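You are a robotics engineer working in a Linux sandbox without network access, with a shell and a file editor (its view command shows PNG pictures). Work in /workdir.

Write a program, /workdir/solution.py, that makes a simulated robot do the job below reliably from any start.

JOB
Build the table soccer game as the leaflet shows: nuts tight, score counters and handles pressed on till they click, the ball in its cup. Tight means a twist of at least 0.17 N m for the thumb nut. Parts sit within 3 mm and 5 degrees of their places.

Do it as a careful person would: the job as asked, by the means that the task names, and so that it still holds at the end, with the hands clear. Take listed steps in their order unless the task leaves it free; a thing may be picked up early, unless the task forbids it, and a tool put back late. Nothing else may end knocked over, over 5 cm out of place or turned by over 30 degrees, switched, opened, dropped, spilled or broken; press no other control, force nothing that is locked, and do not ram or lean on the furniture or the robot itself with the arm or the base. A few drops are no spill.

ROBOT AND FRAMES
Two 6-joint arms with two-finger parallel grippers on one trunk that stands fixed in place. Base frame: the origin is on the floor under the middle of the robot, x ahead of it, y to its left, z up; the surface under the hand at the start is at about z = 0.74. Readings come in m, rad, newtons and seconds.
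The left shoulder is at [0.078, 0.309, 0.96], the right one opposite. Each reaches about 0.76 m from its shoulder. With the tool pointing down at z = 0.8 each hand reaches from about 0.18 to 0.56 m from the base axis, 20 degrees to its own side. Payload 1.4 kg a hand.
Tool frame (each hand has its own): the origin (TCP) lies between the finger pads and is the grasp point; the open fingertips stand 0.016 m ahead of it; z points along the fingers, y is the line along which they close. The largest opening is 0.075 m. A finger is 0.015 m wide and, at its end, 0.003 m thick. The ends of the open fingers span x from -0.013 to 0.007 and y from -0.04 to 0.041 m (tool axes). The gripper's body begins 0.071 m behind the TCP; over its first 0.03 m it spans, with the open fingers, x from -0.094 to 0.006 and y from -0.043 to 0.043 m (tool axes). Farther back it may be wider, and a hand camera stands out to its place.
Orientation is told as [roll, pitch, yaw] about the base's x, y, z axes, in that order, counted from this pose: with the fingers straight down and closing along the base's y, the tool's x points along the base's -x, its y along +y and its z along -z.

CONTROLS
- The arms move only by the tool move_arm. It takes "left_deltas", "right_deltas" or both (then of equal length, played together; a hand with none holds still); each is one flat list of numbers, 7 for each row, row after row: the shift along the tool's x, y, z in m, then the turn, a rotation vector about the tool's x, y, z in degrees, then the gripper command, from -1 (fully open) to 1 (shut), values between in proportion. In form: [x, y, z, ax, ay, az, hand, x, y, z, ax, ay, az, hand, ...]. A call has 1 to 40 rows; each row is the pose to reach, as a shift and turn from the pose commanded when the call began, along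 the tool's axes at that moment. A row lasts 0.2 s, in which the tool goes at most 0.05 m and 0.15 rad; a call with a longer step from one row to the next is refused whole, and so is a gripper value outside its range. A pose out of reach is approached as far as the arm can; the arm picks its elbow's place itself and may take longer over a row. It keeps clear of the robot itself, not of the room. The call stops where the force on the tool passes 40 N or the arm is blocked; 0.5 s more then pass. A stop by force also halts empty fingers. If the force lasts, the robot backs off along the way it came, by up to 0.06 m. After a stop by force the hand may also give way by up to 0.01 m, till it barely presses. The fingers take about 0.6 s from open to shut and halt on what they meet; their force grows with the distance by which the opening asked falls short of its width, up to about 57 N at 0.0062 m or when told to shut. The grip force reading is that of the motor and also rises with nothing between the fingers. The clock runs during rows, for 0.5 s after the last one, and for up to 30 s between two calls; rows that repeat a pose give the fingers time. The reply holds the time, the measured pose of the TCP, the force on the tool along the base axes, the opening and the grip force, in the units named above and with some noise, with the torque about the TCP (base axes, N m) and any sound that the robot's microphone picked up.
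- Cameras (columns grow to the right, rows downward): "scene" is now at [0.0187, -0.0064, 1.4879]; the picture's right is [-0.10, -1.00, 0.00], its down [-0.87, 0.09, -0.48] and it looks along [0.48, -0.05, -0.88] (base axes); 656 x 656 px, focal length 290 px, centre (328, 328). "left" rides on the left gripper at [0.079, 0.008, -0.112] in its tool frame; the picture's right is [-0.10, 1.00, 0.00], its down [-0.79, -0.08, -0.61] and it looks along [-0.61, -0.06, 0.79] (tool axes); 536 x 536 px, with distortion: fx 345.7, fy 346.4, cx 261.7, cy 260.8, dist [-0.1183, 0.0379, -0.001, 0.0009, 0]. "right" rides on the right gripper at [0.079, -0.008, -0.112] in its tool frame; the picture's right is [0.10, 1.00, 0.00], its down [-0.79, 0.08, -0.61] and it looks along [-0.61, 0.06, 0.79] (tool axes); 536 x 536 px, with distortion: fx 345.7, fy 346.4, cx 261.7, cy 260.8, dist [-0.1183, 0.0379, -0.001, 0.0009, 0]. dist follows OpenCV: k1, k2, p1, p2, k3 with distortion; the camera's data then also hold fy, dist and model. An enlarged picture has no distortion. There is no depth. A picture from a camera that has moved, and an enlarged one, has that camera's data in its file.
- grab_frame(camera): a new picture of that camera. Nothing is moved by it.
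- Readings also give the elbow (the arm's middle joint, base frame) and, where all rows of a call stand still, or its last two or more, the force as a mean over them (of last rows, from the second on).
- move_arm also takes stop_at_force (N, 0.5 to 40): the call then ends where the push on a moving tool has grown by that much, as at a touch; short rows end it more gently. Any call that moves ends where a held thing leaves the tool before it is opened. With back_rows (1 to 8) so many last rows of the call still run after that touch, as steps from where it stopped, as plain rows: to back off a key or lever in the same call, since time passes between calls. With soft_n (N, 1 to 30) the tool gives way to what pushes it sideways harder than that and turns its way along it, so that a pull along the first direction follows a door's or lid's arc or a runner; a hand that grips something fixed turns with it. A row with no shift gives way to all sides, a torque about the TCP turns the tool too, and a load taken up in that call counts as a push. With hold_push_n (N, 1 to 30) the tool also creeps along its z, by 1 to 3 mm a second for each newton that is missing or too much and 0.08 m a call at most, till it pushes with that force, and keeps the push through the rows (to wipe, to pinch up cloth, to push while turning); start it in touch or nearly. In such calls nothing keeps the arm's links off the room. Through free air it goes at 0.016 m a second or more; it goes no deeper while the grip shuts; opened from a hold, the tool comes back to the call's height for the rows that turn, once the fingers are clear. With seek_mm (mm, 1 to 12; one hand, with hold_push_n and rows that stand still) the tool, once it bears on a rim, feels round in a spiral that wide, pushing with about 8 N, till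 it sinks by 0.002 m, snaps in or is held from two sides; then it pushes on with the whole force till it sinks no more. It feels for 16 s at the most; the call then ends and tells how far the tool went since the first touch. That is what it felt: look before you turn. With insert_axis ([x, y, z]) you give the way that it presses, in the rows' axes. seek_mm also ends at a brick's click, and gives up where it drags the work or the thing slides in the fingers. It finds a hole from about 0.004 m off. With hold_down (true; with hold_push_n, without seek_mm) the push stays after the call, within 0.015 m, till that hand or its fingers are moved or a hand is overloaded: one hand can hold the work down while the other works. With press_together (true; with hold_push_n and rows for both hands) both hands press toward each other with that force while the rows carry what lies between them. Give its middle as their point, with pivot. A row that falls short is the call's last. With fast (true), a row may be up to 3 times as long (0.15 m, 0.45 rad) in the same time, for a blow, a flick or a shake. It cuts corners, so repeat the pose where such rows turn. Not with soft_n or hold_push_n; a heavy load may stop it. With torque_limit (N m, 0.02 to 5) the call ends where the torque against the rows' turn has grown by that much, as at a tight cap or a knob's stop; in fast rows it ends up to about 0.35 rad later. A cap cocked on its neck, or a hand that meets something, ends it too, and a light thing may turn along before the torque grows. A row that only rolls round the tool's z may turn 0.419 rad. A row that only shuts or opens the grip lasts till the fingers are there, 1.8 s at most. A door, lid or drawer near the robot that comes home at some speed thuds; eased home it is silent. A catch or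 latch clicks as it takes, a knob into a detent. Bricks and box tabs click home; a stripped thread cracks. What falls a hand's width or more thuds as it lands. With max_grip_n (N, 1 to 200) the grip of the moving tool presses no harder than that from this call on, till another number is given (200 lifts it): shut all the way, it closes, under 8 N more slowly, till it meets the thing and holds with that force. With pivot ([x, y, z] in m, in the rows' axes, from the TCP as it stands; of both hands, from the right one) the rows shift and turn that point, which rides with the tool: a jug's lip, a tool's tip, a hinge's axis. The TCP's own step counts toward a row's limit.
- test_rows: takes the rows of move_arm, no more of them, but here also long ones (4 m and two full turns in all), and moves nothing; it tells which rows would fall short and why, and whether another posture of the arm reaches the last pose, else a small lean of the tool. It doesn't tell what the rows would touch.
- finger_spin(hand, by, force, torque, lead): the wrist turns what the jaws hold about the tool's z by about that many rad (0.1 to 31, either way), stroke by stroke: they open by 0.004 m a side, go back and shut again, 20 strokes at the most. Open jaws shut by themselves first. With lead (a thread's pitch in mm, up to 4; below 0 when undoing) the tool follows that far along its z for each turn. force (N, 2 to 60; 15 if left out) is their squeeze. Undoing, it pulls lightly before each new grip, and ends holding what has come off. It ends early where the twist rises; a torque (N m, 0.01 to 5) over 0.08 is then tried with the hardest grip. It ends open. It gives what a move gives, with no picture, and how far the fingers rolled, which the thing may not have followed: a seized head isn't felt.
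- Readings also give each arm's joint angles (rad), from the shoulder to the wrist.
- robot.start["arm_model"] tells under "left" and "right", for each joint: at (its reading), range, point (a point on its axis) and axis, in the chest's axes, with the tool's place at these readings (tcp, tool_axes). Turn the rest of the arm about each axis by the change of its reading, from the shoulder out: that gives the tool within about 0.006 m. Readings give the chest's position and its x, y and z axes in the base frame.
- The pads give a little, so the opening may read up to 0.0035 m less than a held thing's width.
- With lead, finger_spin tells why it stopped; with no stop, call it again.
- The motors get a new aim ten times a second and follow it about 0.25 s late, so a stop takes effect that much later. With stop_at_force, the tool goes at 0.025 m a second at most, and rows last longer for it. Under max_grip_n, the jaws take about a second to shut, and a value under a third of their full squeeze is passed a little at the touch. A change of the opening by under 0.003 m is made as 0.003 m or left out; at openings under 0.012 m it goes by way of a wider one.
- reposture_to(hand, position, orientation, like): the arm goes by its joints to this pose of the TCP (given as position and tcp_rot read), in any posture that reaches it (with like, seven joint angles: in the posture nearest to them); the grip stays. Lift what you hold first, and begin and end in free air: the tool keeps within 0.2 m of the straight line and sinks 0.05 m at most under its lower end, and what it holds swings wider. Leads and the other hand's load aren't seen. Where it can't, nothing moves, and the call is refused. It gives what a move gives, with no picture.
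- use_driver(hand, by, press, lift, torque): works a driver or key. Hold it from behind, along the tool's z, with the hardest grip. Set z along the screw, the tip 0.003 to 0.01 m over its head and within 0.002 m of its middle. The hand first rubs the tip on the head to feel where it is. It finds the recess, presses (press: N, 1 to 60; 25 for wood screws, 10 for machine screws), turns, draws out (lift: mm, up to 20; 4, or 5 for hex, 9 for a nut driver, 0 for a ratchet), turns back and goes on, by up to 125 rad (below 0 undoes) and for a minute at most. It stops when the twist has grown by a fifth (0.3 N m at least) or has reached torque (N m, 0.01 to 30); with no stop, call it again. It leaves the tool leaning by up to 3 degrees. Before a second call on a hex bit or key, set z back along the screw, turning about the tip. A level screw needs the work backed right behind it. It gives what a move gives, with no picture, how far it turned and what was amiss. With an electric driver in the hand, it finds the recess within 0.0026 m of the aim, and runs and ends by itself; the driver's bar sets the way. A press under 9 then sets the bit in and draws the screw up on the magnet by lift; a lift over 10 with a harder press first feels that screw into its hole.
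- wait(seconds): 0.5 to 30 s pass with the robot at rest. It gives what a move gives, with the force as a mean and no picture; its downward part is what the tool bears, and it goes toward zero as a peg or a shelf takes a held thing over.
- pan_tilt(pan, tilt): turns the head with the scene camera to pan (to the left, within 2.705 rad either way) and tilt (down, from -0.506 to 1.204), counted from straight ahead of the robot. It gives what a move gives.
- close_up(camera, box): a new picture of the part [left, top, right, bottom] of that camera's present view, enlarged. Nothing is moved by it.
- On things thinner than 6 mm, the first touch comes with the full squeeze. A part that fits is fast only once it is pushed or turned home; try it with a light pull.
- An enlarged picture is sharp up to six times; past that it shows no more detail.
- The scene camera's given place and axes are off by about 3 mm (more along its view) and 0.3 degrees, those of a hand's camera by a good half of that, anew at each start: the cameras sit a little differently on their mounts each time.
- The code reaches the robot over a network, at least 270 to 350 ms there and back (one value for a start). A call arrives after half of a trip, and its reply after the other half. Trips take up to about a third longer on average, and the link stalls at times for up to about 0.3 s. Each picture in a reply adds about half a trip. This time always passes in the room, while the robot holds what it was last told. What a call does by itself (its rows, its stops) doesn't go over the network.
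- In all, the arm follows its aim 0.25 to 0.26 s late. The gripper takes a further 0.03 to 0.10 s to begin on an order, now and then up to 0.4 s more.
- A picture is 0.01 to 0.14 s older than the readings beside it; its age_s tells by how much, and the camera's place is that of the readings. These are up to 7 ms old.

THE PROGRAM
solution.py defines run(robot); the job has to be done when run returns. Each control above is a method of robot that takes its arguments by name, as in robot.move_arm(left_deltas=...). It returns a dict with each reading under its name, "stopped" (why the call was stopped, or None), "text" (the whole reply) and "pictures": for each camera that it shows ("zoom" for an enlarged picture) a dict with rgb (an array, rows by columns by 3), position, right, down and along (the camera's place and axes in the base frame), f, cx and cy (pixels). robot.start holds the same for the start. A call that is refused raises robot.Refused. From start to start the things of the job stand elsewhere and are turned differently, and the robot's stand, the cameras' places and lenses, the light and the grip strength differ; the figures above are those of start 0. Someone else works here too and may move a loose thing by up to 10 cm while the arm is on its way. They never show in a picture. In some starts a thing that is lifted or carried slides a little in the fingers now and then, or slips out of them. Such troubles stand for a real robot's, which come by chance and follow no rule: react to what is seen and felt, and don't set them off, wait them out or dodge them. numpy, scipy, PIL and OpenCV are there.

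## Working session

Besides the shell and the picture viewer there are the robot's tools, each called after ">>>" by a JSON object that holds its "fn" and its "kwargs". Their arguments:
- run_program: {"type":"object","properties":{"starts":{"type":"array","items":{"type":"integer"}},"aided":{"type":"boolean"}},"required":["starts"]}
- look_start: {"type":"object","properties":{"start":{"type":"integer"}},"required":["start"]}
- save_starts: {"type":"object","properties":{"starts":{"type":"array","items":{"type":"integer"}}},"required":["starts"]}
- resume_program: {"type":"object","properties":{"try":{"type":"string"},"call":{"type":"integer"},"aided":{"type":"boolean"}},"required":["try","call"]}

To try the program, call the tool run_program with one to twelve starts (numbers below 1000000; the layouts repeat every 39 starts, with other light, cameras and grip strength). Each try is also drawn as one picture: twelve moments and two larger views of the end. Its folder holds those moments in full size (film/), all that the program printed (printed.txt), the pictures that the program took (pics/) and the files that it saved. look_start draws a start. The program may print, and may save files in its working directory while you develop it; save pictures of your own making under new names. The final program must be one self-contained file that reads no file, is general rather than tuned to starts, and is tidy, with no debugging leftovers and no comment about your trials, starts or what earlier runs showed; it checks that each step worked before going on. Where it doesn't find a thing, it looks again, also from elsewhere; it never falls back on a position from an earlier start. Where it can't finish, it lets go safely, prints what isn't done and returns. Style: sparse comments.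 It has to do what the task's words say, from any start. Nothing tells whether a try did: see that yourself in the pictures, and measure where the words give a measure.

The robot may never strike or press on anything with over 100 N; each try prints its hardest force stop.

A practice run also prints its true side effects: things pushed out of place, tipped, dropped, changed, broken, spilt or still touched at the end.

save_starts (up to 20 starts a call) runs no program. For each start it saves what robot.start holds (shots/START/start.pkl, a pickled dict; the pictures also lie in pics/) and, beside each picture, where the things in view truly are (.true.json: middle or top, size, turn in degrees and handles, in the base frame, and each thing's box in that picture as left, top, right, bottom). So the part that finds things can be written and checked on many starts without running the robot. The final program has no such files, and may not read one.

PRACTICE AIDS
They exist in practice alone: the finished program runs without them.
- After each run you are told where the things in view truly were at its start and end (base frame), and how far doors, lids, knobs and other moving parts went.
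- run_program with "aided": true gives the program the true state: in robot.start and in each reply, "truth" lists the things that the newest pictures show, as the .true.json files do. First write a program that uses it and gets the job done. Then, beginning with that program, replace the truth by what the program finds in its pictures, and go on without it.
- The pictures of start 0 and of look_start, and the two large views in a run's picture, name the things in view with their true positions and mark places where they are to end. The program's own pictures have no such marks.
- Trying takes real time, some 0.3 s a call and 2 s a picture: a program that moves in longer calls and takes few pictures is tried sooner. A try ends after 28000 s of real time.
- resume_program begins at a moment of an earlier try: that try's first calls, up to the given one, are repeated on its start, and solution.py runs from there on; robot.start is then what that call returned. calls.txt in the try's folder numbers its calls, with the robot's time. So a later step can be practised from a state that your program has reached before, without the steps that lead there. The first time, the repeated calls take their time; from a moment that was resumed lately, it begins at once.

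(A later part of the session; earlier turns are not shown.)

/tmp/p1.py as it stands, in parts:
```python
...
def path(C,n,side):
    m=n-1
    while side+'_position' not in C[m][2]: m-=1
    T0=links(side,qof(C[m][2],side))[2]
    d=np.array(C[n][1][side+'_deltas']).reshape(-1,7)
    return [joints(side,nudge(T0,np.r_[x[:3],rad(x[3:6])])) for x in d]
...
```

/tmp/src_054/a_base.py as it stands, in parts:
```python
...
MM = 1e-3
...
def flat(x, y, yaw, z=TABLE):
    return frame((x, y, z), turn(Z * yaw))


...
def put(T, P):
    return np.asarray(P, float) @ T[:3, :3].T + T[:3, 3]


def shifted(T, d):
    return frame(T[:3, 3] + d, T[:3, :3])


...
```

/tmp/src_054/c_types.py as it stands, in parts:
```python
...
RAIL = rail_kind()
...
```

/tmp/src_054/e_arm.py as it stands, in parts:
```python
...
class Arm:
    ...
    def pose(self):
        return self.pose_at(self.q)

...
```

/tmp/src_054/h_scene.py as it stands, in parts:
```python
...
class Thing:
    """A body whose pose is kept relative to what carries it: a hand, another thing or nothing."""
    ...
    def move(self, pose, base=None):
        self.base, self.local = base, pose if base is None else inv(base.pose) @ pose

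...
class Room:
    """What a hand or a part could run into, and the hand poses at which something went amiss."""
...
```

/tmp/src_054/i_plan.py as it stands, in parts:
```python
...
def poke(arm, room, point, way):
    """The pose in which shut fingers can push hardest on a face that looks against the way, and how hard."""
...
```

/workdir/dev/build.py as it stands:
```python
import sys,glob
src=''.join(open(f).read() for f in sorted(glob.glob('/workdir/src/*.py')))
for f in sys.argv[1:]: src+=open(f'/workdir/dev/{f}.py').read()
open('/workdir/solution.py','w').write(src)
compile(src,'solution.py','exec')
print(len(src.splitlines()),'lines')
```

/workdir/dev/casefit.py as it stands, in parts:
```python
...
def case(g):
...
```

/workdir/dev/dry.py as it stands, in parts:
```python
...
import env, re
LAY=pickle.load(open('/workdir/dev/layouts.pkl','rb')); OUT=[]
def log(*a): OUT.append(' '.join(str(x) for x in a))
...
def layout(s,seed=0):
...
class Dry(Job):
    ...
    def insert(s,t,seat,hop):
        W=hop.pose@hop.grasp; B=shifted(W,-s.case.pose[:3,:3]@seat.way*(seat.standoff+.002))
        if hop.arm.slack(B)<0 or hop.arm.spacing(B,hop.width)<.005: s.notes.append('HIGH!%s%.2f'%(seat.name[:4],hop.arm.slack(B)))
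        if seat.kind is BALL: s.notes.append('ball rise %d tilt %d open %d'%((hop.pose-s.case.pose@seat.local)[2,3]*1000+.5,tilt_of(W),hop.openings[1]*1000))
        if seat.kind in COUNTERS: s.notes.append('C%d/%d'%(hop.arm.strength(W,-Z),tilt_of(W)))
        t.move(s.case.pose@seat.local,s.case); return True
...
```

```bash
cd /workdir; grep -av "  fit \|hover\|at grasp\|CHECKP\|laid\|  press\|  width\|  stroke\|    try\|    run" runs/054_start160/printed.txt | cut -c1-170 | sed -n '150,330p' | grep -v "  peck\|  slide"
```

```text
route case 1 hops 2.9 right 56 checks [425. -60.] tilts 15.0 15.0
case off [ 0.07 -4.19  0.    0.    0.   -0.19]
route thumb nut 2 hops 8.3 right 188 checks [310. 195.] tilts 45.0 45.0
route thumb nut 1 hops 2.0 left 50 checks [293.37  25.25] tilts 0.0 0.0
seated thumb nut [ 0.28 -0.1   0.47  0.44  0.96  0.54] 0.8
stroke left 240 0.0
DONE thumb nut
route red score counter 2 hops 10.2 left 26 checks [370. 255.] tilts 38.0 32.0
route red score counter 1 hops 2.1 left 6 checks [283.04 -63.4 ] tilts 0.0 0.0
seated red score counter [ 0.05  0.79  0.36  0.75 -1.    0.33] 0.94
DONE red score counter
stand blue score counter 2.1 [365. -60.] 0 [384.15   0.28]
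route case 1 hops 2.9 right 68 checks [365. -60.] tilts 15.0 15.0
case off [ 1.67 -4.07  0.    0.    0.   -1.51]
route blue score counter 3 hops 15.1 left 14 checks [355. 165.] tilts 38.0 40.0
route blue score counter 2 hops 6.9 right 10 checks [ 340. -300.] tilts 15.0 15.0
route blue score counter 1 hops 4.4 right 6 checks [510.62 -67.87] tilts 15.0 15.0
seated blue score counter [-0.18  0.56  0.94 -0.3   0.9  -0.08] 0.9
DONE blue score counter
route handle 2 hops 6.3 right 122 checks [295. 180.] tilts 0.0 0.0
route handle 1 hops 2.1 left 4 checks [402.76  82.96] tilts 0.0 0.0
route handle 2 hops 4.6 right 8 checks [325. 180.] tilts 15.0 15.0
  face handle -1.0 False
route handle 2 hops 6.3 right 122 checks [295. 180.] tilts 0.0 0.0
route handle 1 hops 2.3 left 8 checks [402.76  82.96] tilts 7.0 7.0
route handle 2 hops 4.6 right 8 checks [325. 180.] tilts 15.0 15.0
seated handle of the red attack rod [ 1.01  1.42 -1.06 -3.2   1.41 -0.16] 0.99
  poke right 40 [-0.46 -0.76 -0.78]
  poke left 40 [-1.67  0.9  -1.38]
  poke left 40 [-0.82 -0.1  -0.62]
route handle 1 hops 2.0 left 4 checks [402.26  93.87] tilts 0.0 0.0
seated red attack rod [ 0.57 -0.69 -0.09  2.27 -5.8  -0.07] 0.77
DONE handle of the red attack rod
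route handle 1 hops 2.0 right 4 checks [ 328.23 -207.45] tilts 0.0 0.0
  face handle -1.0 False
route handle 1 hops 2.0 right 4 checks [ 328.23 -207.45] tilts 0.0 0.0
seated handle of the blue attack rod [-0.46 -2.81 -0.49 -1.91  3.07 -0.02] 0.97
  poke left 40 [-2.52  0.83 -1.38]
  poke left 40 [-0.23  1.04 -0.93]
  poke right 40 [-1.46 -0.01  0.85]
route handle 1 hops 2.0 right 4 checks [ 321.32 -213.16] tilts 0.0 0.0
seated blue attack rod [ 0.73 -1.49 -0.08 -0.57 -2.93  0.06] 0.81
DONE handle of the blue attack rod
route handle 2 hops 10.0 left 210 checks [355. 165.] tilts 45.0 45.0
  face handle 1.0 True
route handle 2 hops 10.3 left 186 checks [340. 150.] tilts 45.0 45.0
TROUBLE a move was cut short
handle of the blue defense rod: a move was cut short
route handle 2 hops 5.0 left 42 checks [280. 180.] tilts 0.0 0.0
route handle 1 hops 2.5 right 4 checks [ 455.   -208.34] tilts 7.0 7.0
TROUBLE the case is not where it was
handle of the blue defense rod: the case is not where it was
stand handle of the blue defense rod 2.2 [365. -60.] 0 [11.21  0.52]
route case 1 hops 2.9 left 68 checks [365. -60.] tilts 15.0 15.0
case off [-8.58 -1.16  0.    0.    0.    0.08]
route handle 1 hops 2.0 right 4 checks [ 456.61 -207.03] tilts 0.0 0.0
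seated handle of the blue defense rod [ 1.54 -1.65 -1.34 -2.27 -1.67 -0.38] 1.0
TROUBLE it cannot be pressed
handle of the blue defense rod: it cannot be pressed
tow handle left [274.16  88.39 776.89] 15.0 [45.68 20.34  0.  ]
  towed [-9.05  6.31  7.32 -1.68 -2.4  -0.3 ]
  offer handle [343.34 109.32 750.01] 2 0.54 0.54 False
found handle [343.34 109.32 750.01] 2 0.54
route handle 2 hops 6.9 left 148 checks [295. 165.] tilts 33.0 33.0
  face handle 1.0 False
route handle 2 hops 6.7 left 140 checks [325. 225.] tilts 25.0 25.0
route handle 1 hops 2.2 left 8 checks [257.65  84.92] tilts 7.0 7.0
seated handle of the red defense rod [ 0.86 -1.61 -0.66 -2.78 -1.09 -0.32] 1.0
  poke right 38 [-2.2  -1.7   0.23]
  poke right 38 [-0.06 -0.37  0.79]
  poke left 40 [ 0.12 -0.37  0.78]
route handle 1 hops 2.1 left 8 checks [256.65  95.69] tilts 7.0 7.0
seated red defense rod [-0.54  1.88 -0.21 -0.08  5.33 -0.02] 0.78
DONE handle of the red defense rod
stand handle of the blue defense rod 1.7 [365. -20.] 0 [4.46 0.56]
route case 1 hops 2.4 right 28 checks [365. -20.] tilts 15.0 15.0
case off [-3.8  -9.25  0.    0.    0.    0.47]
TROUBLE it cannot be pressed
handle of the blue defense rod: it cannot be pressed
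TROUBLE it cannot be pressed
handle of the blue defense rod: it cannot be pressed
stand handle of the blue defense rod 2.5 [390. -50.] 0 [4.66 1.42]
route case 1 hops 2.4 right 28 checks [390. -50.] tilts 15.0 15.0
case off [-6.44 -2.64  0.    0.    0.    1.22]
TROUBLE it cannot be pressed
handle of the blue defense rod: it cannot be pressed
stand handle of the blue defense rod 2.4 [390. -50.] 0 [1.99 1.42]
TROUBLE it cannot be pressed
handle of the blue defense rod: it cannot be pressed
stand handle of the blue defense rod 2.9 [385. -10.] 0 [5.99 1.82]
route case 1 hops 2.4 right 28 checks [385. -10.] tilts 15.0 15.0
case off [-3.84 -4.71  0.    0.    0.    1.1 ]
TROUBLE it cannot be pressed
handle of the blue defense rod: it cannot be pressed
stand handle of the blue defense rod 2.8 [385. -10.] 0 [2.4  1.82]
TROUBLE it cannot be pressed
handle of the blue defense rod: it cannot be pressed
Stopped, as the handle of the blue defense rod could not be fitted.
Not done: handle of the blue defense rod, ball
```

View /workdir/runs/054_start160/film.png

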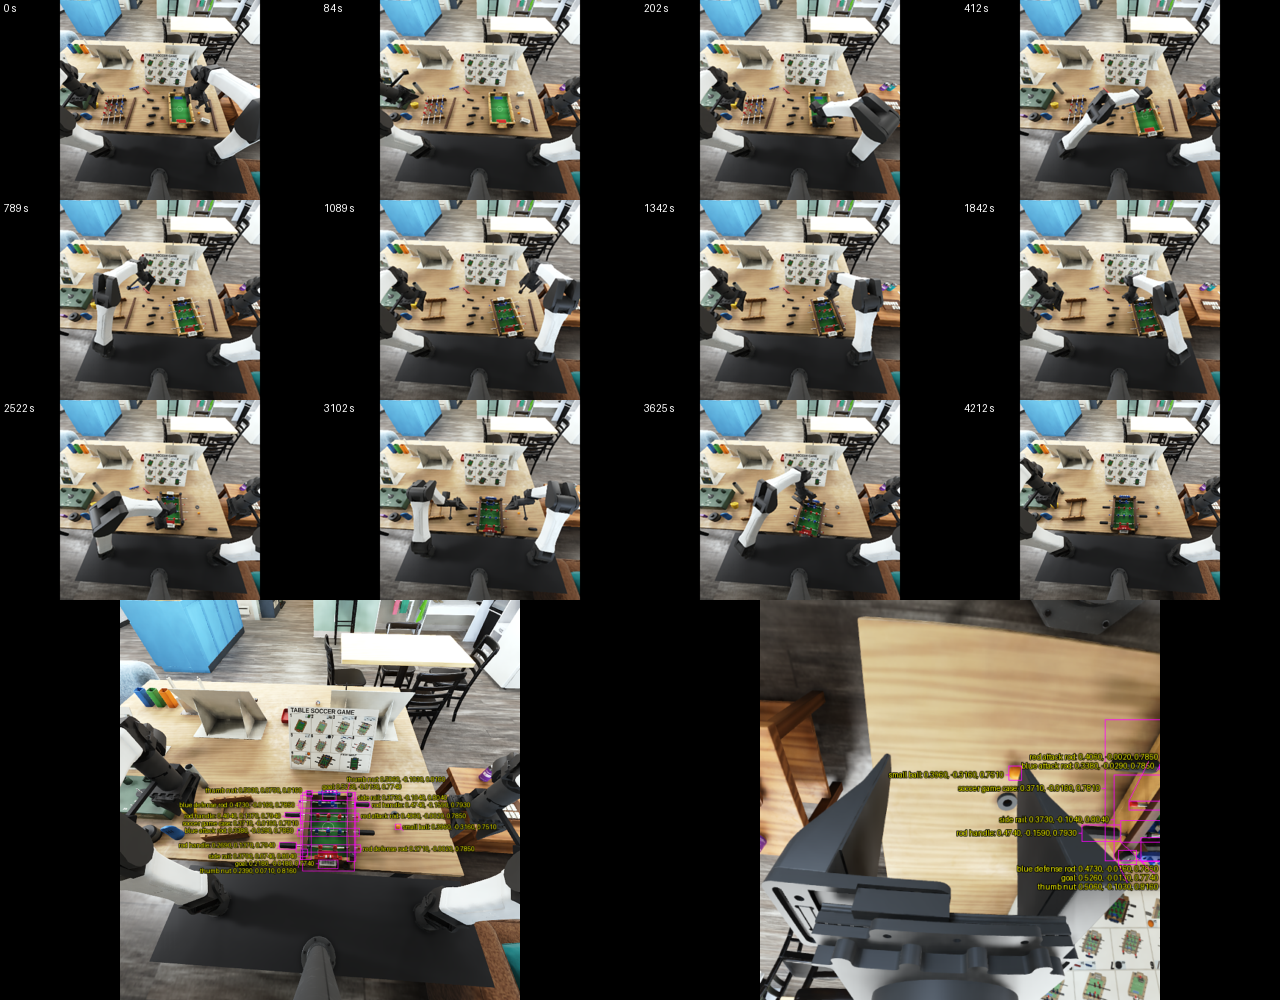

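```bash
cd /workdir/dev; cat > /tmp/pk.py <<'E'
import sys; sys.path.insert(0,'/workdir/dev')
from dry import *
S=layout(4); S.case.move(flat(.357,-.061,0)); S.things=[S.case,S.rack]
for off in (0,1.0,1.4,1.7,2.5):
    rail=Thing(RAIL,S.case.pose@shifted(S.steps[3][0].local,Y*off*MM),S.case)
    room=Room([S.case,rail],S.heights,[])
    T,f=poke(S.left,room,put(S.case.pose,(0.1,0.098,0.0645)),-Y)
    print(off,T is not None,f)
E
OMP_NUM_THREADS=1 python3 /tmp/pk.py; cd ..; grep -av "  fit \|hover\|at grasp\|CHECKP\|laid\|  press\|  width\|  stroke\|    try\|    run\|  peck\|  slide" runs/054_start159/printed.txt | cut -c1-170 | head -90
```

```text
0 True 40.0
1.0 True 40.0
1.4 True 40.0
1.7 False 0.0
2.5 False 0.0
found thumb nut [390.13  23.21] 0 0.66
found goal [ 554.04 -450.83] 80 0.6
found ring [ 559.   -278.16] 0 0.54
found ball [ 645.7  -265.19] 0 0.53
found handle [398.76 140.67] 155 0.49
found side rail [ 501.53 -379.15] 177 0.48
found thumb nut [682.24  10.73] 0 0.47
found thumb nut [568.22 212.46] 0 0.43
found thumb nut [609.51 140.46] 0 0.43
found handle [461.61  33.65] 21 0.41
found handle [535.45  65.75] 166 0.41
found handle [459.61 128.71] 171 0.41
found side rail [547.62 322.92] 175 0.33
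found blue score counter [665.28  62.64] 86 0.29
found goal [ 838.74 -270.11] 173 0.22
found red score counter [652.35 190.72] -2 0.19
route goal 1 hops 2.9 right 4 checks [ 368.25 -107.9 ] tilts 15.0 15.0
  face goal -1.0 True
route goal 1 hops 2.9 right 4 checks [ 368.25 -107.9 ] tilts 15.0 15.0
seated goal [-0.24  0.84 -0.37  0.13  0.07  1.18] 1.06
DONE goal
stand goal 15.6 [475. -80.] -30 [2057902.31       2.38]
route thumb nut 1 hops 3.5 right 48 checks [ 370. -300.] tilts 0.0 0.0
route handle 1 hops 4.5 right 80 checks [ 385. -435.] tilts 15.0 15.0
route case 1 hops 2.1 right 4 checks [475. -80.] tilts 7.0 7.0
case off [ 2.33 -1.16  0.    0.    0.   -0.86]
  offer goal [ 838.48 -270.24  760.  ] -5 0.19 0.16 False
  offer goal [ 833.66 -269.11  755.  ] 0 0.14 0.12 False
  offer goal [ 834.28 -269.19  755.  ] 2 0.14 0.12 False
  offer goal [ 838.48 -270.24  760.  ] -5 0.19 0.16 False
  offer goal [ 833.66 -269.11  755.  ] 0 0.14 0.09 False
  offer goal [ 834.28 -269.19  755.  ] 2 0.14 0.09 False
  offer goal [ 833.66 -269.11  755.  ] 0 0.14 0.09 False
  offer goal [ 834.28 -269.19  755.  ] 2 0.14 0.09 False
  offer goal [ 838.48 -270.24  760.  ] -5 0.19 0.03 False
  offer goal [ 833.66 -269.11  755.  ] 0 0.14 0.09 False
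  offer goal [ 834.28 -269.19  755.  ] 2 0.14 0.06 False
  offer goal [ 838.48 -270.24  760.  ] -5 0.19 0.01 False
TROUBLE a goal was not found
goal: a goal was not found
stand goal 13.7 [475.  20.] 42 [1.89 0.82]
route thumb nut 1 hops 5.9 left 24 checks [385. 225.] tilts 25.0 25.0
route handle 1 hops 5.6 left 16 checks [445. 255.] tilts 7.0 7.0
route handle 1 hops 5.1 left 12 checks [355. 165.] tilts 0.0 0.0
route blue score counter 1 hops 7.0 left 6 checks [ 385. -240.] tilts 35.0 35.0
route case 1 hops 2.8 right 4 checks [475.  20.] tilts 7.0 7.0
case off [ 1.83 -2.78  0.    0.    0.   -0.07]
TROUBLE a goal was not found
goal: a goal was not found
stand goal 10.0 [475.  20.] 42 [1.87 0.82]
route case 1 hops 2.0 left 4 checks [475.  20.] tilts 0.0 0.0
case off [ 0.78 -4.59  0.    0.    0.    0.54]
  offer goal [ 838.46 -267.45  760.  ] -6 0.24 0.24 False
  offer goal [ 817.77 -259.01  755.  ] 172 0.22 0.22 False
  offer goal [ 816.4  -259.37  755.  ] -6 0.17 0.12 False
  offer goal [ 838.46 -267.45  760.  ] -6 0.24 0.04 False
  offer goal [ 817.77 -259.01  755.  ] 172 0.22 0.03 False
  offer goal [ 816.4  -259.37  755.  ] -6 0.17 0.01 False
TROUBLE a goal was not found
goal: a goal was not found
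stand goal 11.9 [470. -10.] 42 [4.87 1.98]
route case 1 hops 2.0 left 4 checks [470. -10.] tilts 0.0 0.0
case off [ 1.09 -2.27  0.    0.    0.    0.69]
TROUBLE a goal was not found
goal: a goal was not found
TROUBLE a goal was not found
goal: a goal was not found
stand goal 12.2 [470.  50.] 42 [5.32 0.56]
route handle 1 hops 5.0 right 20 checks [ 475. -300.] tilts 25.0 25.0
route thumb nut 1 hops 5.3 left 6 checks [370. 285.] tilts 7.0 7.0
route case 1 hops 2.0 left 4 checks [470.  50.] tilts 0.0 0.0
case off [-4.22 -1.08  0.    0.    0.   -0.36]
  offer goal [ 834.24 -265.63  755.  ] -6 0.21 0.21 False
  offer goal [ 830.37 -265.38  755.  ] -2 0.2 0.14 False
  offer goal [ 829.86 -265.43  755.  ] 179 0.2 0.1 False
TROUBLE a goal was not found
goal: a goal was not found
TROUBLE a goal was not found
goal: a goal was not found
stand goal 11.7 [480.  70.] 42 [4.89 0.74]
tow red score counter left [653.5  184.6  770.38] 27.0 [-88.99  64.66   0.  ]
  offer red score counter [658.42 190.65 740.  ] -2 0.3 0.26 False
found red score counter [658.19 194.78 740.  ] -2 0.3
tow red score counter left [658.16 188.01 782.52] 21.0 [-88.99  64.66   0.  ]
  towed [-15.28  30.61  14.89  -5.75  -3.1   -0.76]
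  offer red score counter [649.07 194.23 746.9 ] 178 0.37 0.32 False
found red score counter [649.07 194.23 746.9 ] 178 0.37
tow red score counter left [640.02 191.45 769.64] 27.0 [-60.22  66.88   0.  ]
  towed [ 8.42 14.56  6.29 -2.27  1.63  0.55]
  offer red score counter [632.39 210.02 746.9 ] 178 0.31 0.31 False
```

View /workdir/runs/054_start159/film.png

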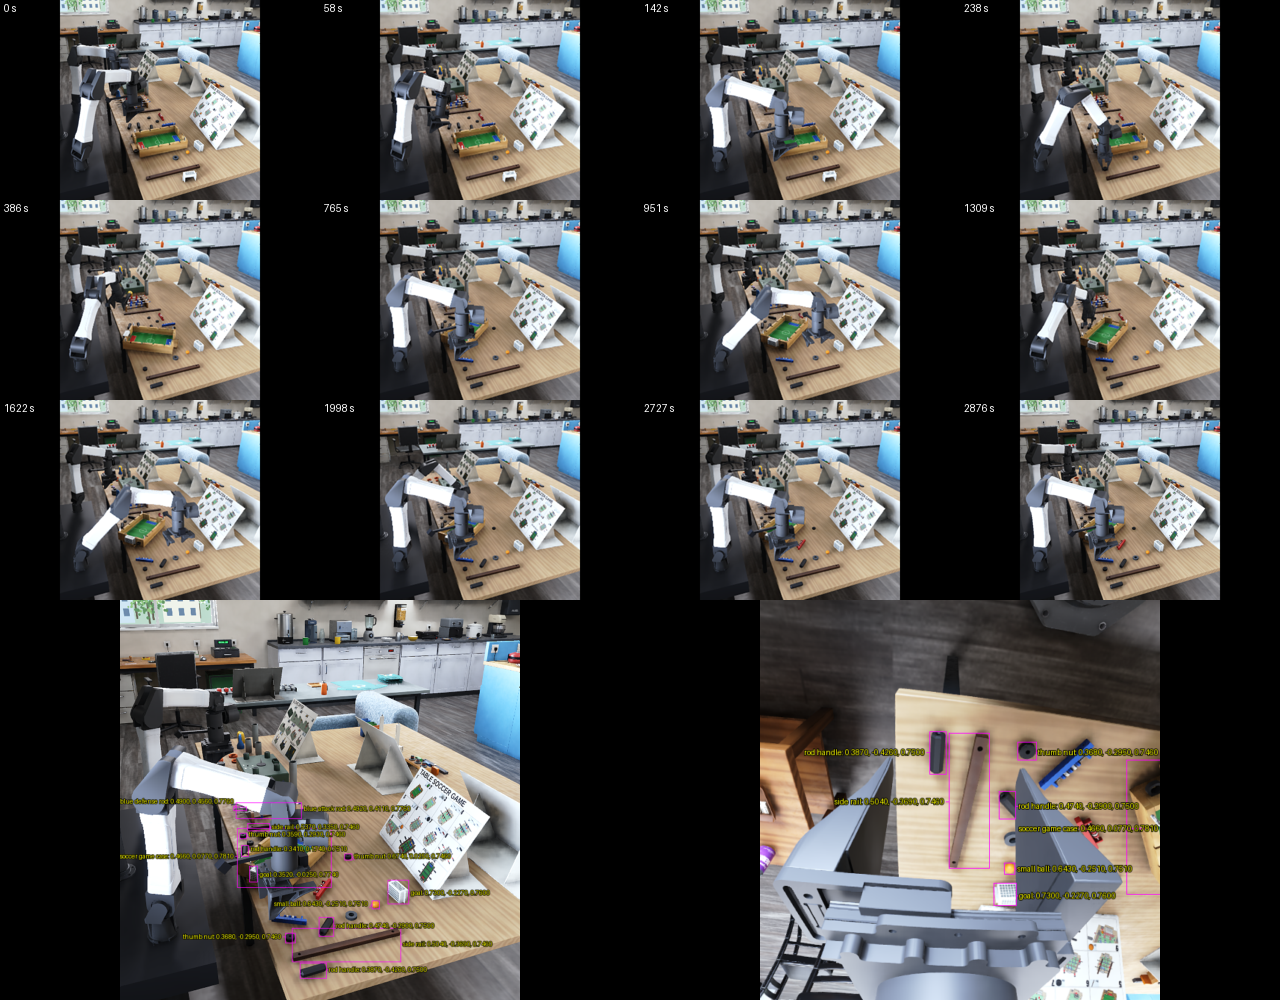

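```bash
cd /workdir; cat src/g_find.py src/d_fit.py; ls runs | grep -E "start(3|42|81|120|159)$"
```

```text
# ---------------------------------------------------------------- finding things by colour

class Chart:
    """The table from above: what some views agree on, apart from what known things cover in them.

    A base is a known thing that is searched like the table.
    """

    def __init__(self, views, known=(), base=None):
        self.views, self.known, self.base = views, known, base
        covers = [other for other in known if base is None or other[0] is not base.body]
        self.free = [view.open & ~view.shadow(covers) for view in views]
        self.layers = {}

    def layer(self, tint=None, level=0.0):
        """How much of each cell has this colour at this height; with no colour, how much is bare."""
        if (tint, level) not in self.layers:
            total, seen = np.zeros((2, *GRID), np.float32)
            for view, free in zip(self.views, self.free):
                weight = view.sharpness(GROUND[::5, ::5] + [2 * CELL, 2 * CELL, 0])
                weight = cv2.resize(np.float32(weight), GRID[::-1])
                total += weight * view.from_above((tint(view.image) if tint else view.bare) * free, level)
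                seen += weight * view.from_above(free, level)
            self.layers[tint, level] = total / (seen + 0.02)
        return self.layers[tint, level]

    def spot(self, kind, rests=None, least=0.4, count=6, floor=0.0):
        """Rough poses, the best first, at which a kind's colours show if it lies so high above the table."""
        found = []
        for rest in range(len(kind.rests)) if rests is None else rests:
            plans = [self.layer(tint, level + floor) for tint, level, _ in kind.stencils(rest, 0.0)]
            at = np.argwhere(sum(plans) > 0.5)
            if len(at) < 12:
                continue
            low, high = np.maximum(at.min(0) - 20, 0), at.max(0) + 20
            plans = [plan[low[0]:high[0], low[1]:high[1]] for plan in plans]
            yaws = kind.headings(kind.rests[rest])
            scores = np.array([sum(cv2.filter2D(plan, -1, stencil, borderType=cv2.BORDER_CONSTANT)
                                   for plan, (*_, stencil) in zip(plans, kind.stencils(rest, yaw))) for yaw in yaws])
            best = scores.max(0)
            for i, j in np.argwhere((best > least) & (best == cv2.dilate(best, np.ones((13, 13))))):
                pose = flat(*CELLS[low[0] + i, low[1] + j], yaws[scores[:, i, j].argmax()], TABLE + floor) @ kind.rests[rest]
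                found.append((best[i, j], pose))
        return sorted(found, key=lambda f: -f[0])[:count]

    def clearest(self, kind, T, count=3):
        P = put(T, kind.body.p[::7])
        worth = []
        for view, free in zip(self.views, self.free):
            u, v = np.int32(np.clip(view.pixels(P), -1, view.size)).T + 1
            worth.append(np.mean(np.pad(free, 1)[v, u] * view.sharpness(P)))
        return [i for i in np.argsort(worth)[::-1][:count] if worth[i] > 0.15 * max(worth)]

    def examine(self, kind, T, perched):
        """The fitted pose, and from 0 to 1 how well edges and colour bear it out."""
        chosen = self.clearest(kind, T)
        spread = kind.spread(T, 4, 6, 7, 6) if perched else kind.spread(T, 4, 6)
        found = fit([self.views[i] for i in chosen], kind.body, T, spread, self.known, kind.tint, 0.4 * (kind is GOAL))
        if kind is GOAL:
            return found, max((self.views[i].likeness(kind, found.pose, self.known)[0] for i in chosen), default=0)
        both = either = 1e-6
        for i in chosen:
            view = self.views[i]
            near = view.shadow([(kind.body, found.pose, 5 * MM)]) & self.free[i]
            own, tinted = view.shadow([(kind.paint, found.pose, 0)])[near], kind.patches[0][0](view.image[near])
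            both, either = both + own @ tinted, either + np.maximum(own, tinted).sum()
        return found, both / either


def find_landmark(view, kind, others=()):
    """The case or the full rack, in a picture whose camera may be some degrees off."""
    best = Fit(None)
    for _, T in Chart([view]).spot(kind, least=0.2, count=3):
        sight = T[:3, :3].T @ (T[:3, 3] - view.pose[:3, 3])
        spread = loose(4, 3.5)
        spread[:3, :3] += np.outer(sight, sight) * 0.04 ** 2
        found = fit([view], kind.body, T, spread, others, rounds=2)
        found = fit([view], kind.body, found.pose, spread / 2, others)
        best = max(best, found, key=lambda f: f.score * (f.count > 100))
        if best.score > 0.65:
            break
    return best




# ---------------------------------------------------------------- fitting models to pictures

class View:
    """A picture without distortion, its camera's pose and what hides things in it.

    Its colours are scaled so that the table, seen between the known things, has one shade all over.
    """

    def __init__(self, picture, pose, screens, known, table, shade):
        self.f = picture["f"]
        self.centre = np.array([picture["cx"], picture["cy"]]) - 0.5
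        self.size = np.array(picture["rgb"].shape[1::-1])
        self.pose = pose
        self.screens = [(body, inv(pose) @ T, grow) for body, T, grow in screens]
        self.open = ~self.shadow(screens)
        image = cv2.GaussianBlur(picture["rgb"].astype(np.float32), (0, 0), 0.7)
        small, free = (cv2.resize(np.float32(a), None, fx=1 / 8, fy=1 / 8, interpolation=cv2.INTER_AREA)
                       for a in (image, self.open & ~self.shadow(known)))
        uv = np.dstack(np.meshgrid(*map(np.arange, free.shape[::-1]))) * 8 + 3.5
        likely = weight = (wood(small) * (free > 0.99) * table[cells(self.on_level(uv, TABLE))])[..., None]
        blur = min(0.005 * self.f / max(pose[2, 3] - TABLE, 0.1), 25)
        for _ in range(3):
            ground = cv2.GaussianBlur(small * weight, (0, 0), blur) + 0.005 * shade
            ground /= cv2.GaussianBlur(weight, (0, 0), blur)[..., None] + 0.005
            weight = likely * np.exp(-np.sum((np.log((small + 6) / (ground + 6)) / 0.2) ** 2, 2, keepdims=True))
        self.shade = np.float32((np.sum(small * weight, (0, 1)) + 2000 * shade) / (weight.sum() + 2000))
        self.image = np.uint8(np.clip(image * cv2.resize(WOOD / ground, tuple(self.size)) + 0.5, 0, 255))
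        self.bare = bare(image, self.image)
        self.clipped = cv2.erode(np.uint8(image.min(2) > 246), np.ones((5, 5)))

    def pixels(self, P):
        q = put(inv(self.pose), P)
        return q[..., :2] / np.maximum(q[..., 2:], 1e-3) * self.f + self.centre

    def rays(self, uv):
        d = (np.asarray(uv, float) - self.centre) / self.f
        return np.concatenate([d, np.ones_like(d[..., :1])], -1) @ self.pose[:3, :3].T

    def on_level(self, uv, z):
        d, eye = self.rays(uv), self.pose[:3, 3]
        return eye + d * ((z - eye[2]) / np.minimum(d[..., 2:], -1e-3))

    def shows(self, P, others=(), border=3):
        uv = self.pixels(P)
        ok = np.all((uv > border) & (uv < self.size - 1 - border), 1)
        for body, T, grow in [*((body, self.pose @ T, grow) for body, T, grow in self.screens), *others]:
            Ti = inv(T)
            if ok.any():
                ok[ok] = ~body.hides(put(Ti, P[ok]), put(Ti, self.pose[:3, 3]), grow)
        return ok

    def sample(self, uv):
        grid = np.float32(uv).reshape(len(uv), -1, 2)
        out = cv2.remap(self.image, grid, None, cv2.INTER_LINEAR, borderMode=cv2.BORDER_REPLICATE)
        return np.float32(out).reshape(uv.shape[:-1] + (-1,))

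    def dazzled(self, uv):
        """Whether all is pure white round these pixels, so that a white thing cannot be made out there."""
        return self.clipped[tuple(np.clip(np.int32(uv), 0, self.size - 1).T[::-1])]

    def likeness(self, kind, T, others):
        """How well a thing's colour or net shows, about 1 if it does; and how much of the thing can be seen."""
        P = put(T, kind.dots)
        shown = self.shows(P, others + [(kind.body, T, 0)] * (kind is CASE))
        nets = [self.netting(T @ face, pitch, [*others, (kind.body, T, 0)]) for face, pitch in NETS if kind is GOAL]
        if any(nets):
            return min(max(nets) / 0.7, 1.15) ** 3, shown.mean()
        uv = self.pixels(P)
        colours = self.sample(uv)
        tinted = np.max([kind.patches[0][0](colours), 0.6 * glare(colours), 0.6 * self.dazzled(uv) * (kind is GOAL)], 0)[shown]
        return min((tinted.sum() + 5) / (shown.sum() + 10) / 0.7, 1), shown.mean()

    def netting(self, face, pitch, others):
        """How closely a face matches a net of eight by five holes with this pitch; 0 if it cannot be seen."""
        eye, half = put(inv(face), self.pose[:3, 3]), 2.5 * pitch[1] + 4.5
        uv = np.dstack(np.meshgrid(np.arange(-31, 31.1, 0.5), np.arange(-half, half + 0.1, 0.5)))
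        P = put(face, np.pad(uv.reshape(-1, 2), [(0, 0), (0, 1)]) * MM)
        if eye[2] < 0.3 * norm(eye) or self.shows(P[::7] + face[:3, 2] * 0.0005, others).mean() < 0.5:
            return 0.0
        grey = np.log(self.sample(self.pixels(P).reshape(uv.shape)).mean(2) + 8)
        holes = np.all((np.abs(uv) < np.multiply(pitch, (4, 2.5))) & (np.abs((uv / pitch + [0, 0.5]) % 1 - 0.5) < 0.41), 2)
        pattern = cv2.GaussianBlur(np.float32(~holes), (0, 0), 0.6 + 2.2 * norm(eye) / self.f / MM)
        grey, pattern = (a - cv2.GaussianBlur(a, (0, 0), 5) for a in (grey, pattern))
        match = max(cv2.matchTemplate(grey, pattern[5:-5, 5:-5], cv2.TM_CCOEFF_NORMED).max(), 0.01)
        return match * (match > 0.7 or self.dazzled(self.pixels(P[holes.ravel()])).mean() < 0.2)

    def shadow(self, bodies):
        """Which pixels are covered by these bodies, each grown by its margin."""
        mask = np.zeros(self.size[::-1], np.uint8)
        for body, T, grow in bodies:
            for solid in body.solids:
                q = put(inv(self.pose) @ T, solid.reshape(-1, 3))
                if q[:, 2].max() > 0.02:
                    uv = np.clip(q[:, :2] / np.maximum(q[:, 2:], 0.02) * self.f + self.centre, -3000, 3000)
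                    hull = cv2.convexHull(np.int32(uv * 8))
                    cv2.fillConvexPoly(mask, hull, 1, shift=3)
                    if grow > 0:
                        width = 2 * grow * self.f / max(q[:, 2].mean(), 0.05)
                        cv2.polylines(mask, [hull], True, 1, int(width) + 1, shift=3)
        return mask > 0

    def from_above(self, values, level):
        """Pixel values laid out on the table's grid, as if they lay at this height."""
        lens = np.array([[self.f, 0, self.centre[0]], [0, self.f, self.centre[1]], [0, 0, 1]])
        grid = np.array([[0, CELL, CORNER[0]], [CELL, 0, CORNER[1]], [0, 0, TABLE + level], [0, 0, 1]])
        H = lens @ inv(self.pose)[:3] @ grid
        return cv2.warpPerspective(np.float32(values), H, GRID[::-1], flags=cv2.INTER_LINEAR | cv2.WARP_INVERSE_MAP)

    def sharpness(self, P):
        """How well points on the table show: about 1 from straight above at 0.3 m, 0 if behind or far."""
        d = np.float32(P - self.pose[:3, 3])
        far = norm(d, axis=-1)
        return (d @ self.pose[:3, 2] > 0.03) * (d[..., 2] / far) ** 2 * (0.3 / np.maximum(far, 0.2)) ** 2 * (far < 0.65)


def edge_samples(view, body, T, others):
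    """Visible edge samples: index, pixel, outward normal, outline flag, pixels per step of the body."""
    i, rim = body.seen(put(inv(T), view.pose[:3, 3]))
    ok = view.shows(put(T, body.p[i]), others)
    i, rim = i[ok], rim[ok]
    C = inv(view.pose) @ T
    q, d = put(C, body.p[i]), body.dir[i] @ C[:3, :3].T
    along = d[:, :2] - q[:, :2] / q[:, 2:] * d[:, 2:]
    n = unit(along)[:, ::-1] * [1, -1]
    g = np.c_[n, -np.sum(n * q[:, :2], 1) / q[:, 2]] * (view.f / q[:, 2:]) @ C[:3, :3]
    side = np.where(np.sum(g * (body.n1[i] + body.n2[i]), 1) < 0, -1, 1)[:, None]
    n, g = n * side, g * side
    span = norm(along, axis=1) * body.length[i] * view.f / q[:, 2]
    uv = q[:, :2] / q[:, 2:] * view.f + view.centre
    return i, uv, n, rim, np.c_[g, np.cross(body.p[i], g)], np.minimum(span / 6, 1)


def edge_candidates(view, uv, n, stripe, rim, reach, tint, trust):
    """The likeliest edge places along each normal, and their strengths from 0 to 1."""
    s = np.arange(-reach - 4, reach + 5)
    grid = uv[:, None, None] + s[:, None, None] * n[:, None, None] + \
        np.array([-1.5, 0, 1.5])[:, None] * (n[:, ::-1] * [1, -1])[:, None, None]
    patch = view.sample(grid)
    line = patch.mean(2)
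    across = norm(patch[:, 4:-4, 2] - patch[:, 4:-4, 0], axis=-1) / 1.5
    strength = norm(line[:, 5:-3] - line[:, 3:-5], axis=-1)
    if stripe.any():
        pale = line[stripe].min(2)
        strength[stripe] = 1.5 * (2 * pale[:, 4:-4] - pale[:, 7:-1] - pale[:, 1:-7]
                                  - np.abs(pale[:, 7:-1] - pale[:, 1:-7]) * 0.7)
    mid, before, after = strength[:, 1:-1], strength[:, :-2], strength[:, 2:]
    place = s[5:-5] + np.clip(0.5 * (before - after) / np.minimum(before + after - 2 * mid, -1e-3), -0.5, 0.5)
    net = np.maximum(mid - across[:, 1:-1] - 5, 0) * ((mid >= before) & (mid > after))
    power = net / (net + 25)
    if tint is not None:
        own = tint(line)
        inner, outer = own[:, 3:-7], own[:, 7:-3]
        power *= np.where(rim[:, None], (trust + (1 - trust) * inner) * (1 - 0.7 * outer), 0.5 * np.maximum(inner, outer))
    best = np.argsort(-power, 1)[:, :5]
    return np.take_along_axis(place, best, 1), np.take_along_axis(power, best, 1)


class Fit:
    def __init__(self, pose, score=0.0, count=0.0, spread=None):
        self.pose, self.score, self.edges, self.count, self.shown = pose, score, score, count, 0.0
        self.spread = np.eye(6) if spread is None else spread


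def loose(mm, degrees):
    """A covariance of shifts and turns about a body's own axes."""
    return np.diag(np.r_[np.ones(3) * mm * MM, rad(np.ones(3) * degrees)] ** 2 + 1e-12)


def fit(views, body, T0, spread, others=(), tint=None, trust=0.0, rounds=3):
    """The pose near T0 at which the body's edges best meet those in the pictures.

    With a tint, an outline that lacks it on its inner side counts only by the share given as trust.
    """
    root = np.linalg.cholesky(spread + 1e-14 * np.eye(6))
    rng = np.random.default_rng(1)
    z = np.zeros(6)
    for k in range(rounds):
        T, found = nudge(T0, root @ z), []
        for view in views:
            i, uv, n, rim, J, weight = edge_samples(view, body, T, others)
            if len(i) < 6:
                continue
            J = J @ root
            reach = int(np.clip(2.5 * np.percentile(norm(J, axis=1), 80) + 3, 6, 48)) if k == 0 else 7
            weight = weight * np.where(body.kind[i] == 2, 2, 1)
            veiled = view.dazzled(uv) * (tint is white)
            found.append((J, weight, veiled, *edge_candidates(view, uv, n, body.kind[i] == 2, rim, reach, tint, trust)))
        if not found:
            return Fit(T0, spread=spread)
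        J, weight, veiled, place, power = (np.concatenate(a) for a in zip(*found))
        place = place + (J @ z)[:, None]

        def match(zs, blur):
            d = place - (zs @ J.T)[..., None]
            return power * np.exp(-0.5 * (d / blur) ** 2), d

        def merit(zs, blur):
            return match(zs, blur)[0].max(-1) @ weight - 0.5 * np.sum(zs ** 2, -1)

        def settle(z, blurs):
            for blur in blurs:
                like, d = match(z, blur)
                like = like / (like.sum(1, keepdims=True) + 0.15) * (weight * 0.5 / blur ** 2)[:, None]
                H = J.T @ (J * like.sum(1)[:, None]) + np.eye(6)
                z = z + np.linalg.solve(H, J.T @ np.sum(like * d, 1) - z)
            return z, H

        if k == 0:
            wide = np.clip(np.median(norm(J, axis=1)) / 3, 1.5, 5)
            zs = np.r_[[z], rng.normal(size=(250, 6)) * 1.1]
            zs = np.r_[[z], zs[np.argsort(-merit(zs, wide))[:5]]]
            zs = np.array([settle(s, np.geomspace(wide, 1, 9))[0] for s in zs])
            z = zs[np.argmax(merit(zs, 1.2))]
        z, H = settle(z, (1.5, 1.0, 0.8, 0.7, 0.7))
    hit = np.clip(match(z, 1.2)[0].max(1) / 0.4, 0.35 * veiled, 1)
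    return Fit(nudge(T0, root @ z), hit @ weight / weight.sum(), hit @ weight, root @ np.linalg.inv(H) @ root.T)
006_start3
013_start3
041_start3
043_start3
054_start159
```

```bash
cd /workdir; cat > dev/_cfg.py <<'E'
CAP, STEP_CAP, GO_ON = 3100, 1000, True
PLANS = {s: ((), {}, 0, True) for s in range(400)}
E
python3 dev/build.py rec ck _cfg x8; cat dev/ck.py dev/rec.py | head -120
```

```text
2805 lines


# ======================== dev checkpoints
import os, sys
def _named():
    g = globals(); out = {}
    for k in [*LOOSE, *RODS, CASE, RACK]: out['K' + k.name] = k; out['B' + k.name] = k.body
    out['KFULL'] = FULL_RACK; out['BFULL'] = FULL_RACK.body
    for n in ('Thing', 'Scene', 'Arm', 'Calibration', 'View', 'Body', 'Hands', 'Planner', 'Job', 'Seat', 'Hop'):
        if n in g: out['C' + n] = g[n]
    return out
def save_state(S, name, album=False):
    ids = {id(v): k for k, v in _named().items()}; ids[id(S.left.robot)] = 'robot'
    class P(pickle.Pickler):
        def persistent_id(s, o): return ids.get(id(o))
    keep = S.album
    if not album: S.album = []
    with open(name, 'wb') as f: P(f).dump({k: v for k, v in S.__dict__.items() if not callable(v)})
    S.album = keep
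def load_state(S, robot, name):
    names = dict(_named(), robot=robot)
    class U(pickle.Unpickler):
        def persistent_load(s, k): return names[k]
    S.__dict__.update(U(open(name, 'rb')).load()); return S
def checkpoint(S, album=False):
    t = _TAPE[0]
    try: save_state(S, f'state{t.n:04d}.pkl', album); log('CHECKPOINT', t.n)
    except Exception as e: log('CHECKPOINT FAILED', e)


_measure = Hands.measure
def _logged_measure(self, thing, views, spread, T=None):
    T0 = thing.pose if T is None else T
    found = _measure(self, thing, views, spread, T)
    t = _TAPE[0]
    if t is not None and t.f:
        vs = []
        for v in views:
            new = not hasattr(v, 'vid')
            if new: v.vid = (t.n, id(v))
            vs.append(dict(vid=v.vid, pose=v.pose, f=v.f, centre=v.centre, width=v.arm.width, tool=v.arm.pose_at(v.q),
                           jpg=cv2.imencode('.jpg', v.image[..., ::-1], [1, 96])[1] if new else None))
        with open('fits.pkl', 'ab') as f:
            pickle.dump(dict(n=t.n, kind=thing.kind.name, views=vs, T0=T0, spread=spread, pose=found.pose, score=found.score,
                             others=[(o.kind.name, o.pose) for o in self.things if o is not thing]), f)
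    return found
Hands.measure = _logged_measure


# ======================== dev recorder
import pickle, time as _time, traceback
np.set_printoptions(precision=2, suppress=True, linewidth=190)


class Tape:
    def __init__(s, robot):
        s.r, s.start, s.Refused, s.n, s.t = robot, robot.start, robot.Refused, 0, 0.0
        s.f = getattr(robot, 'replay', False) is not True; s.k = 0
        s.keep('start', {}, robot.start); _TAPE[0] = s

    def keep(s, name, k, r, rgb=False):
        if s.f:
            if isinstance(r, dict):
                r = dict(r, pictures={c: {a: b for a, b in p.items() if a != 'rgb' or rgb} for c, p in r.get('pictures', {}).items()})
            with open(f'tape{s.k // 150:02d}.pkl', 'ab') as f: pickle.dump((name, k, r), f)
            s.k += 1

    def __getattr__(s, name):
        def call(**k):
            try:
                r = getattr(s.r, name)(**k)
            except s.Refused as e:
                s.keep(name, k, str(e)); log('REFUSED', name, e); raise
            s.n += 1; s.t = r.get('time', s.t); s.keep(name, k, r)
            if r.get('stopped'): log('STOPPED', name, r['stopped'])
            if 'out of reach' in r.get('text', ''): log([l for l in r['text'].split('\n') if 'out of reach' in l])
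            for key in r:
                if 'sound' in key or 'heard' in key: log(key, r[key])
            return r
        return call


def mmd(g): return np.r_[np.asarray(g[:3]) * 1000, np.degrees(g[3:])]
def truth(r, name): return [t for t in r.get('truth', []) if name in t['name']]
_TAPE = [None]
def log(*a):
    t = _TAPE[0]
    if t is not None and t.f:
        with open('log.txt', 'a') as f: print(f'[{t.n} {t.t:.0f}s]', *a, file=f)
    else: print(*a)
```

>>> {"fn": "run_program", "kwargs": {"starts": [159]}}

```text
start 159: the program ran to its end; ended at 145 s after 69 calls; force stops 0; side effects: none; picture: runs/055_start159/film.png
truly, at the start (base frame, m): soccer game case middle [0.517, -0.105, 0.781], turned -91.0 degrees; red defense rod middle [0.488, 0.501, 0.776], turned -95.0 degrees; blue attack rod middle [0.492, 0.411, 0.776], turned -101.0 degrees; red attack rod middle [0.486, 0.546, 0.776], turned -101.0 degrees; blue defense rod middle [0.49, 0.456, 0.776], turned -95.0 degrees; goal middle [0.56, -0.438, 0.76], turned -9.0 degrees; side rail middle [0.537, 0.335, 0.746], turned 86.0 degrees; goal middle [0.73, -0.227, 0.76], turned 98.0 degrees; side rail middle [0.504, -0.369, 0.746], turned -91.0 degrees; small ball middle [0.643, -0.251, 0.751], turned -67.0 degrees; rod handle middle [0.387, 0.149, 0.75], turned 156.0 degrees; thumb nut middle [0.674, 0.025, 0.746], turned 85.0 degrees; rod handle middle [0.45, 0.138, 0.75], turned -8.0 degrees; thumb nut middle [0.383, 0.031, 0.746], turned -43.0 degrees; rod handle middle [0.454, 0.043, 0.75], turned -158.0 degrees; thumb nut middle [0.554, 0.224, 0.746], turned 75.0 degrees
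truly, at the end (base frame, m): soccer game case middle [0.517, -0.105, 0.781], turned -91.0 degrees; red defense rod middle [0.488, 0.501, 0.776], turned -95.0 degrees; blue attack rod middle [0.492, 0.411, 0.776], turned -101.0 degrees; red attack rod middle [0.486, 0.546, 0.776], turned -101.0 degrees; blue defense rod middle [0.49, 0.456, 0.776], turned -95.0 degrees; goal middle [0.56, -0.438, 0.76], turned -9.0 degrees; side rail middle [0.537, 0.335, 0.746], turned 86.0 degrees; goal middle [0.73, -0.227, 0.76], turned 98.0 degrees; side rail middle [0.504, -0.369, 0.746], turned -91.0 degrees; small ball middle [0.643, -0.251, 0.751], turned -67.0 degrees; rod handle middle [0.387, 0.149, 0.75], turned 156.0 degrees; thumb nut middle [0.674, 0.025, 0.746], turned 85.0 degrees; rod handle middle [0.45, 0.138, 0.75], turned -8.0 degrees; thumb nut middle [0.383, 0.031, 0.746], turned -43.0 degrees; rod handle middle [0.454, 0.043, 0.75], turned -158.0 degrees; thumb nut middle [0.554, 0.224, 0.746], turned 75.0 degrees
not done: []
```

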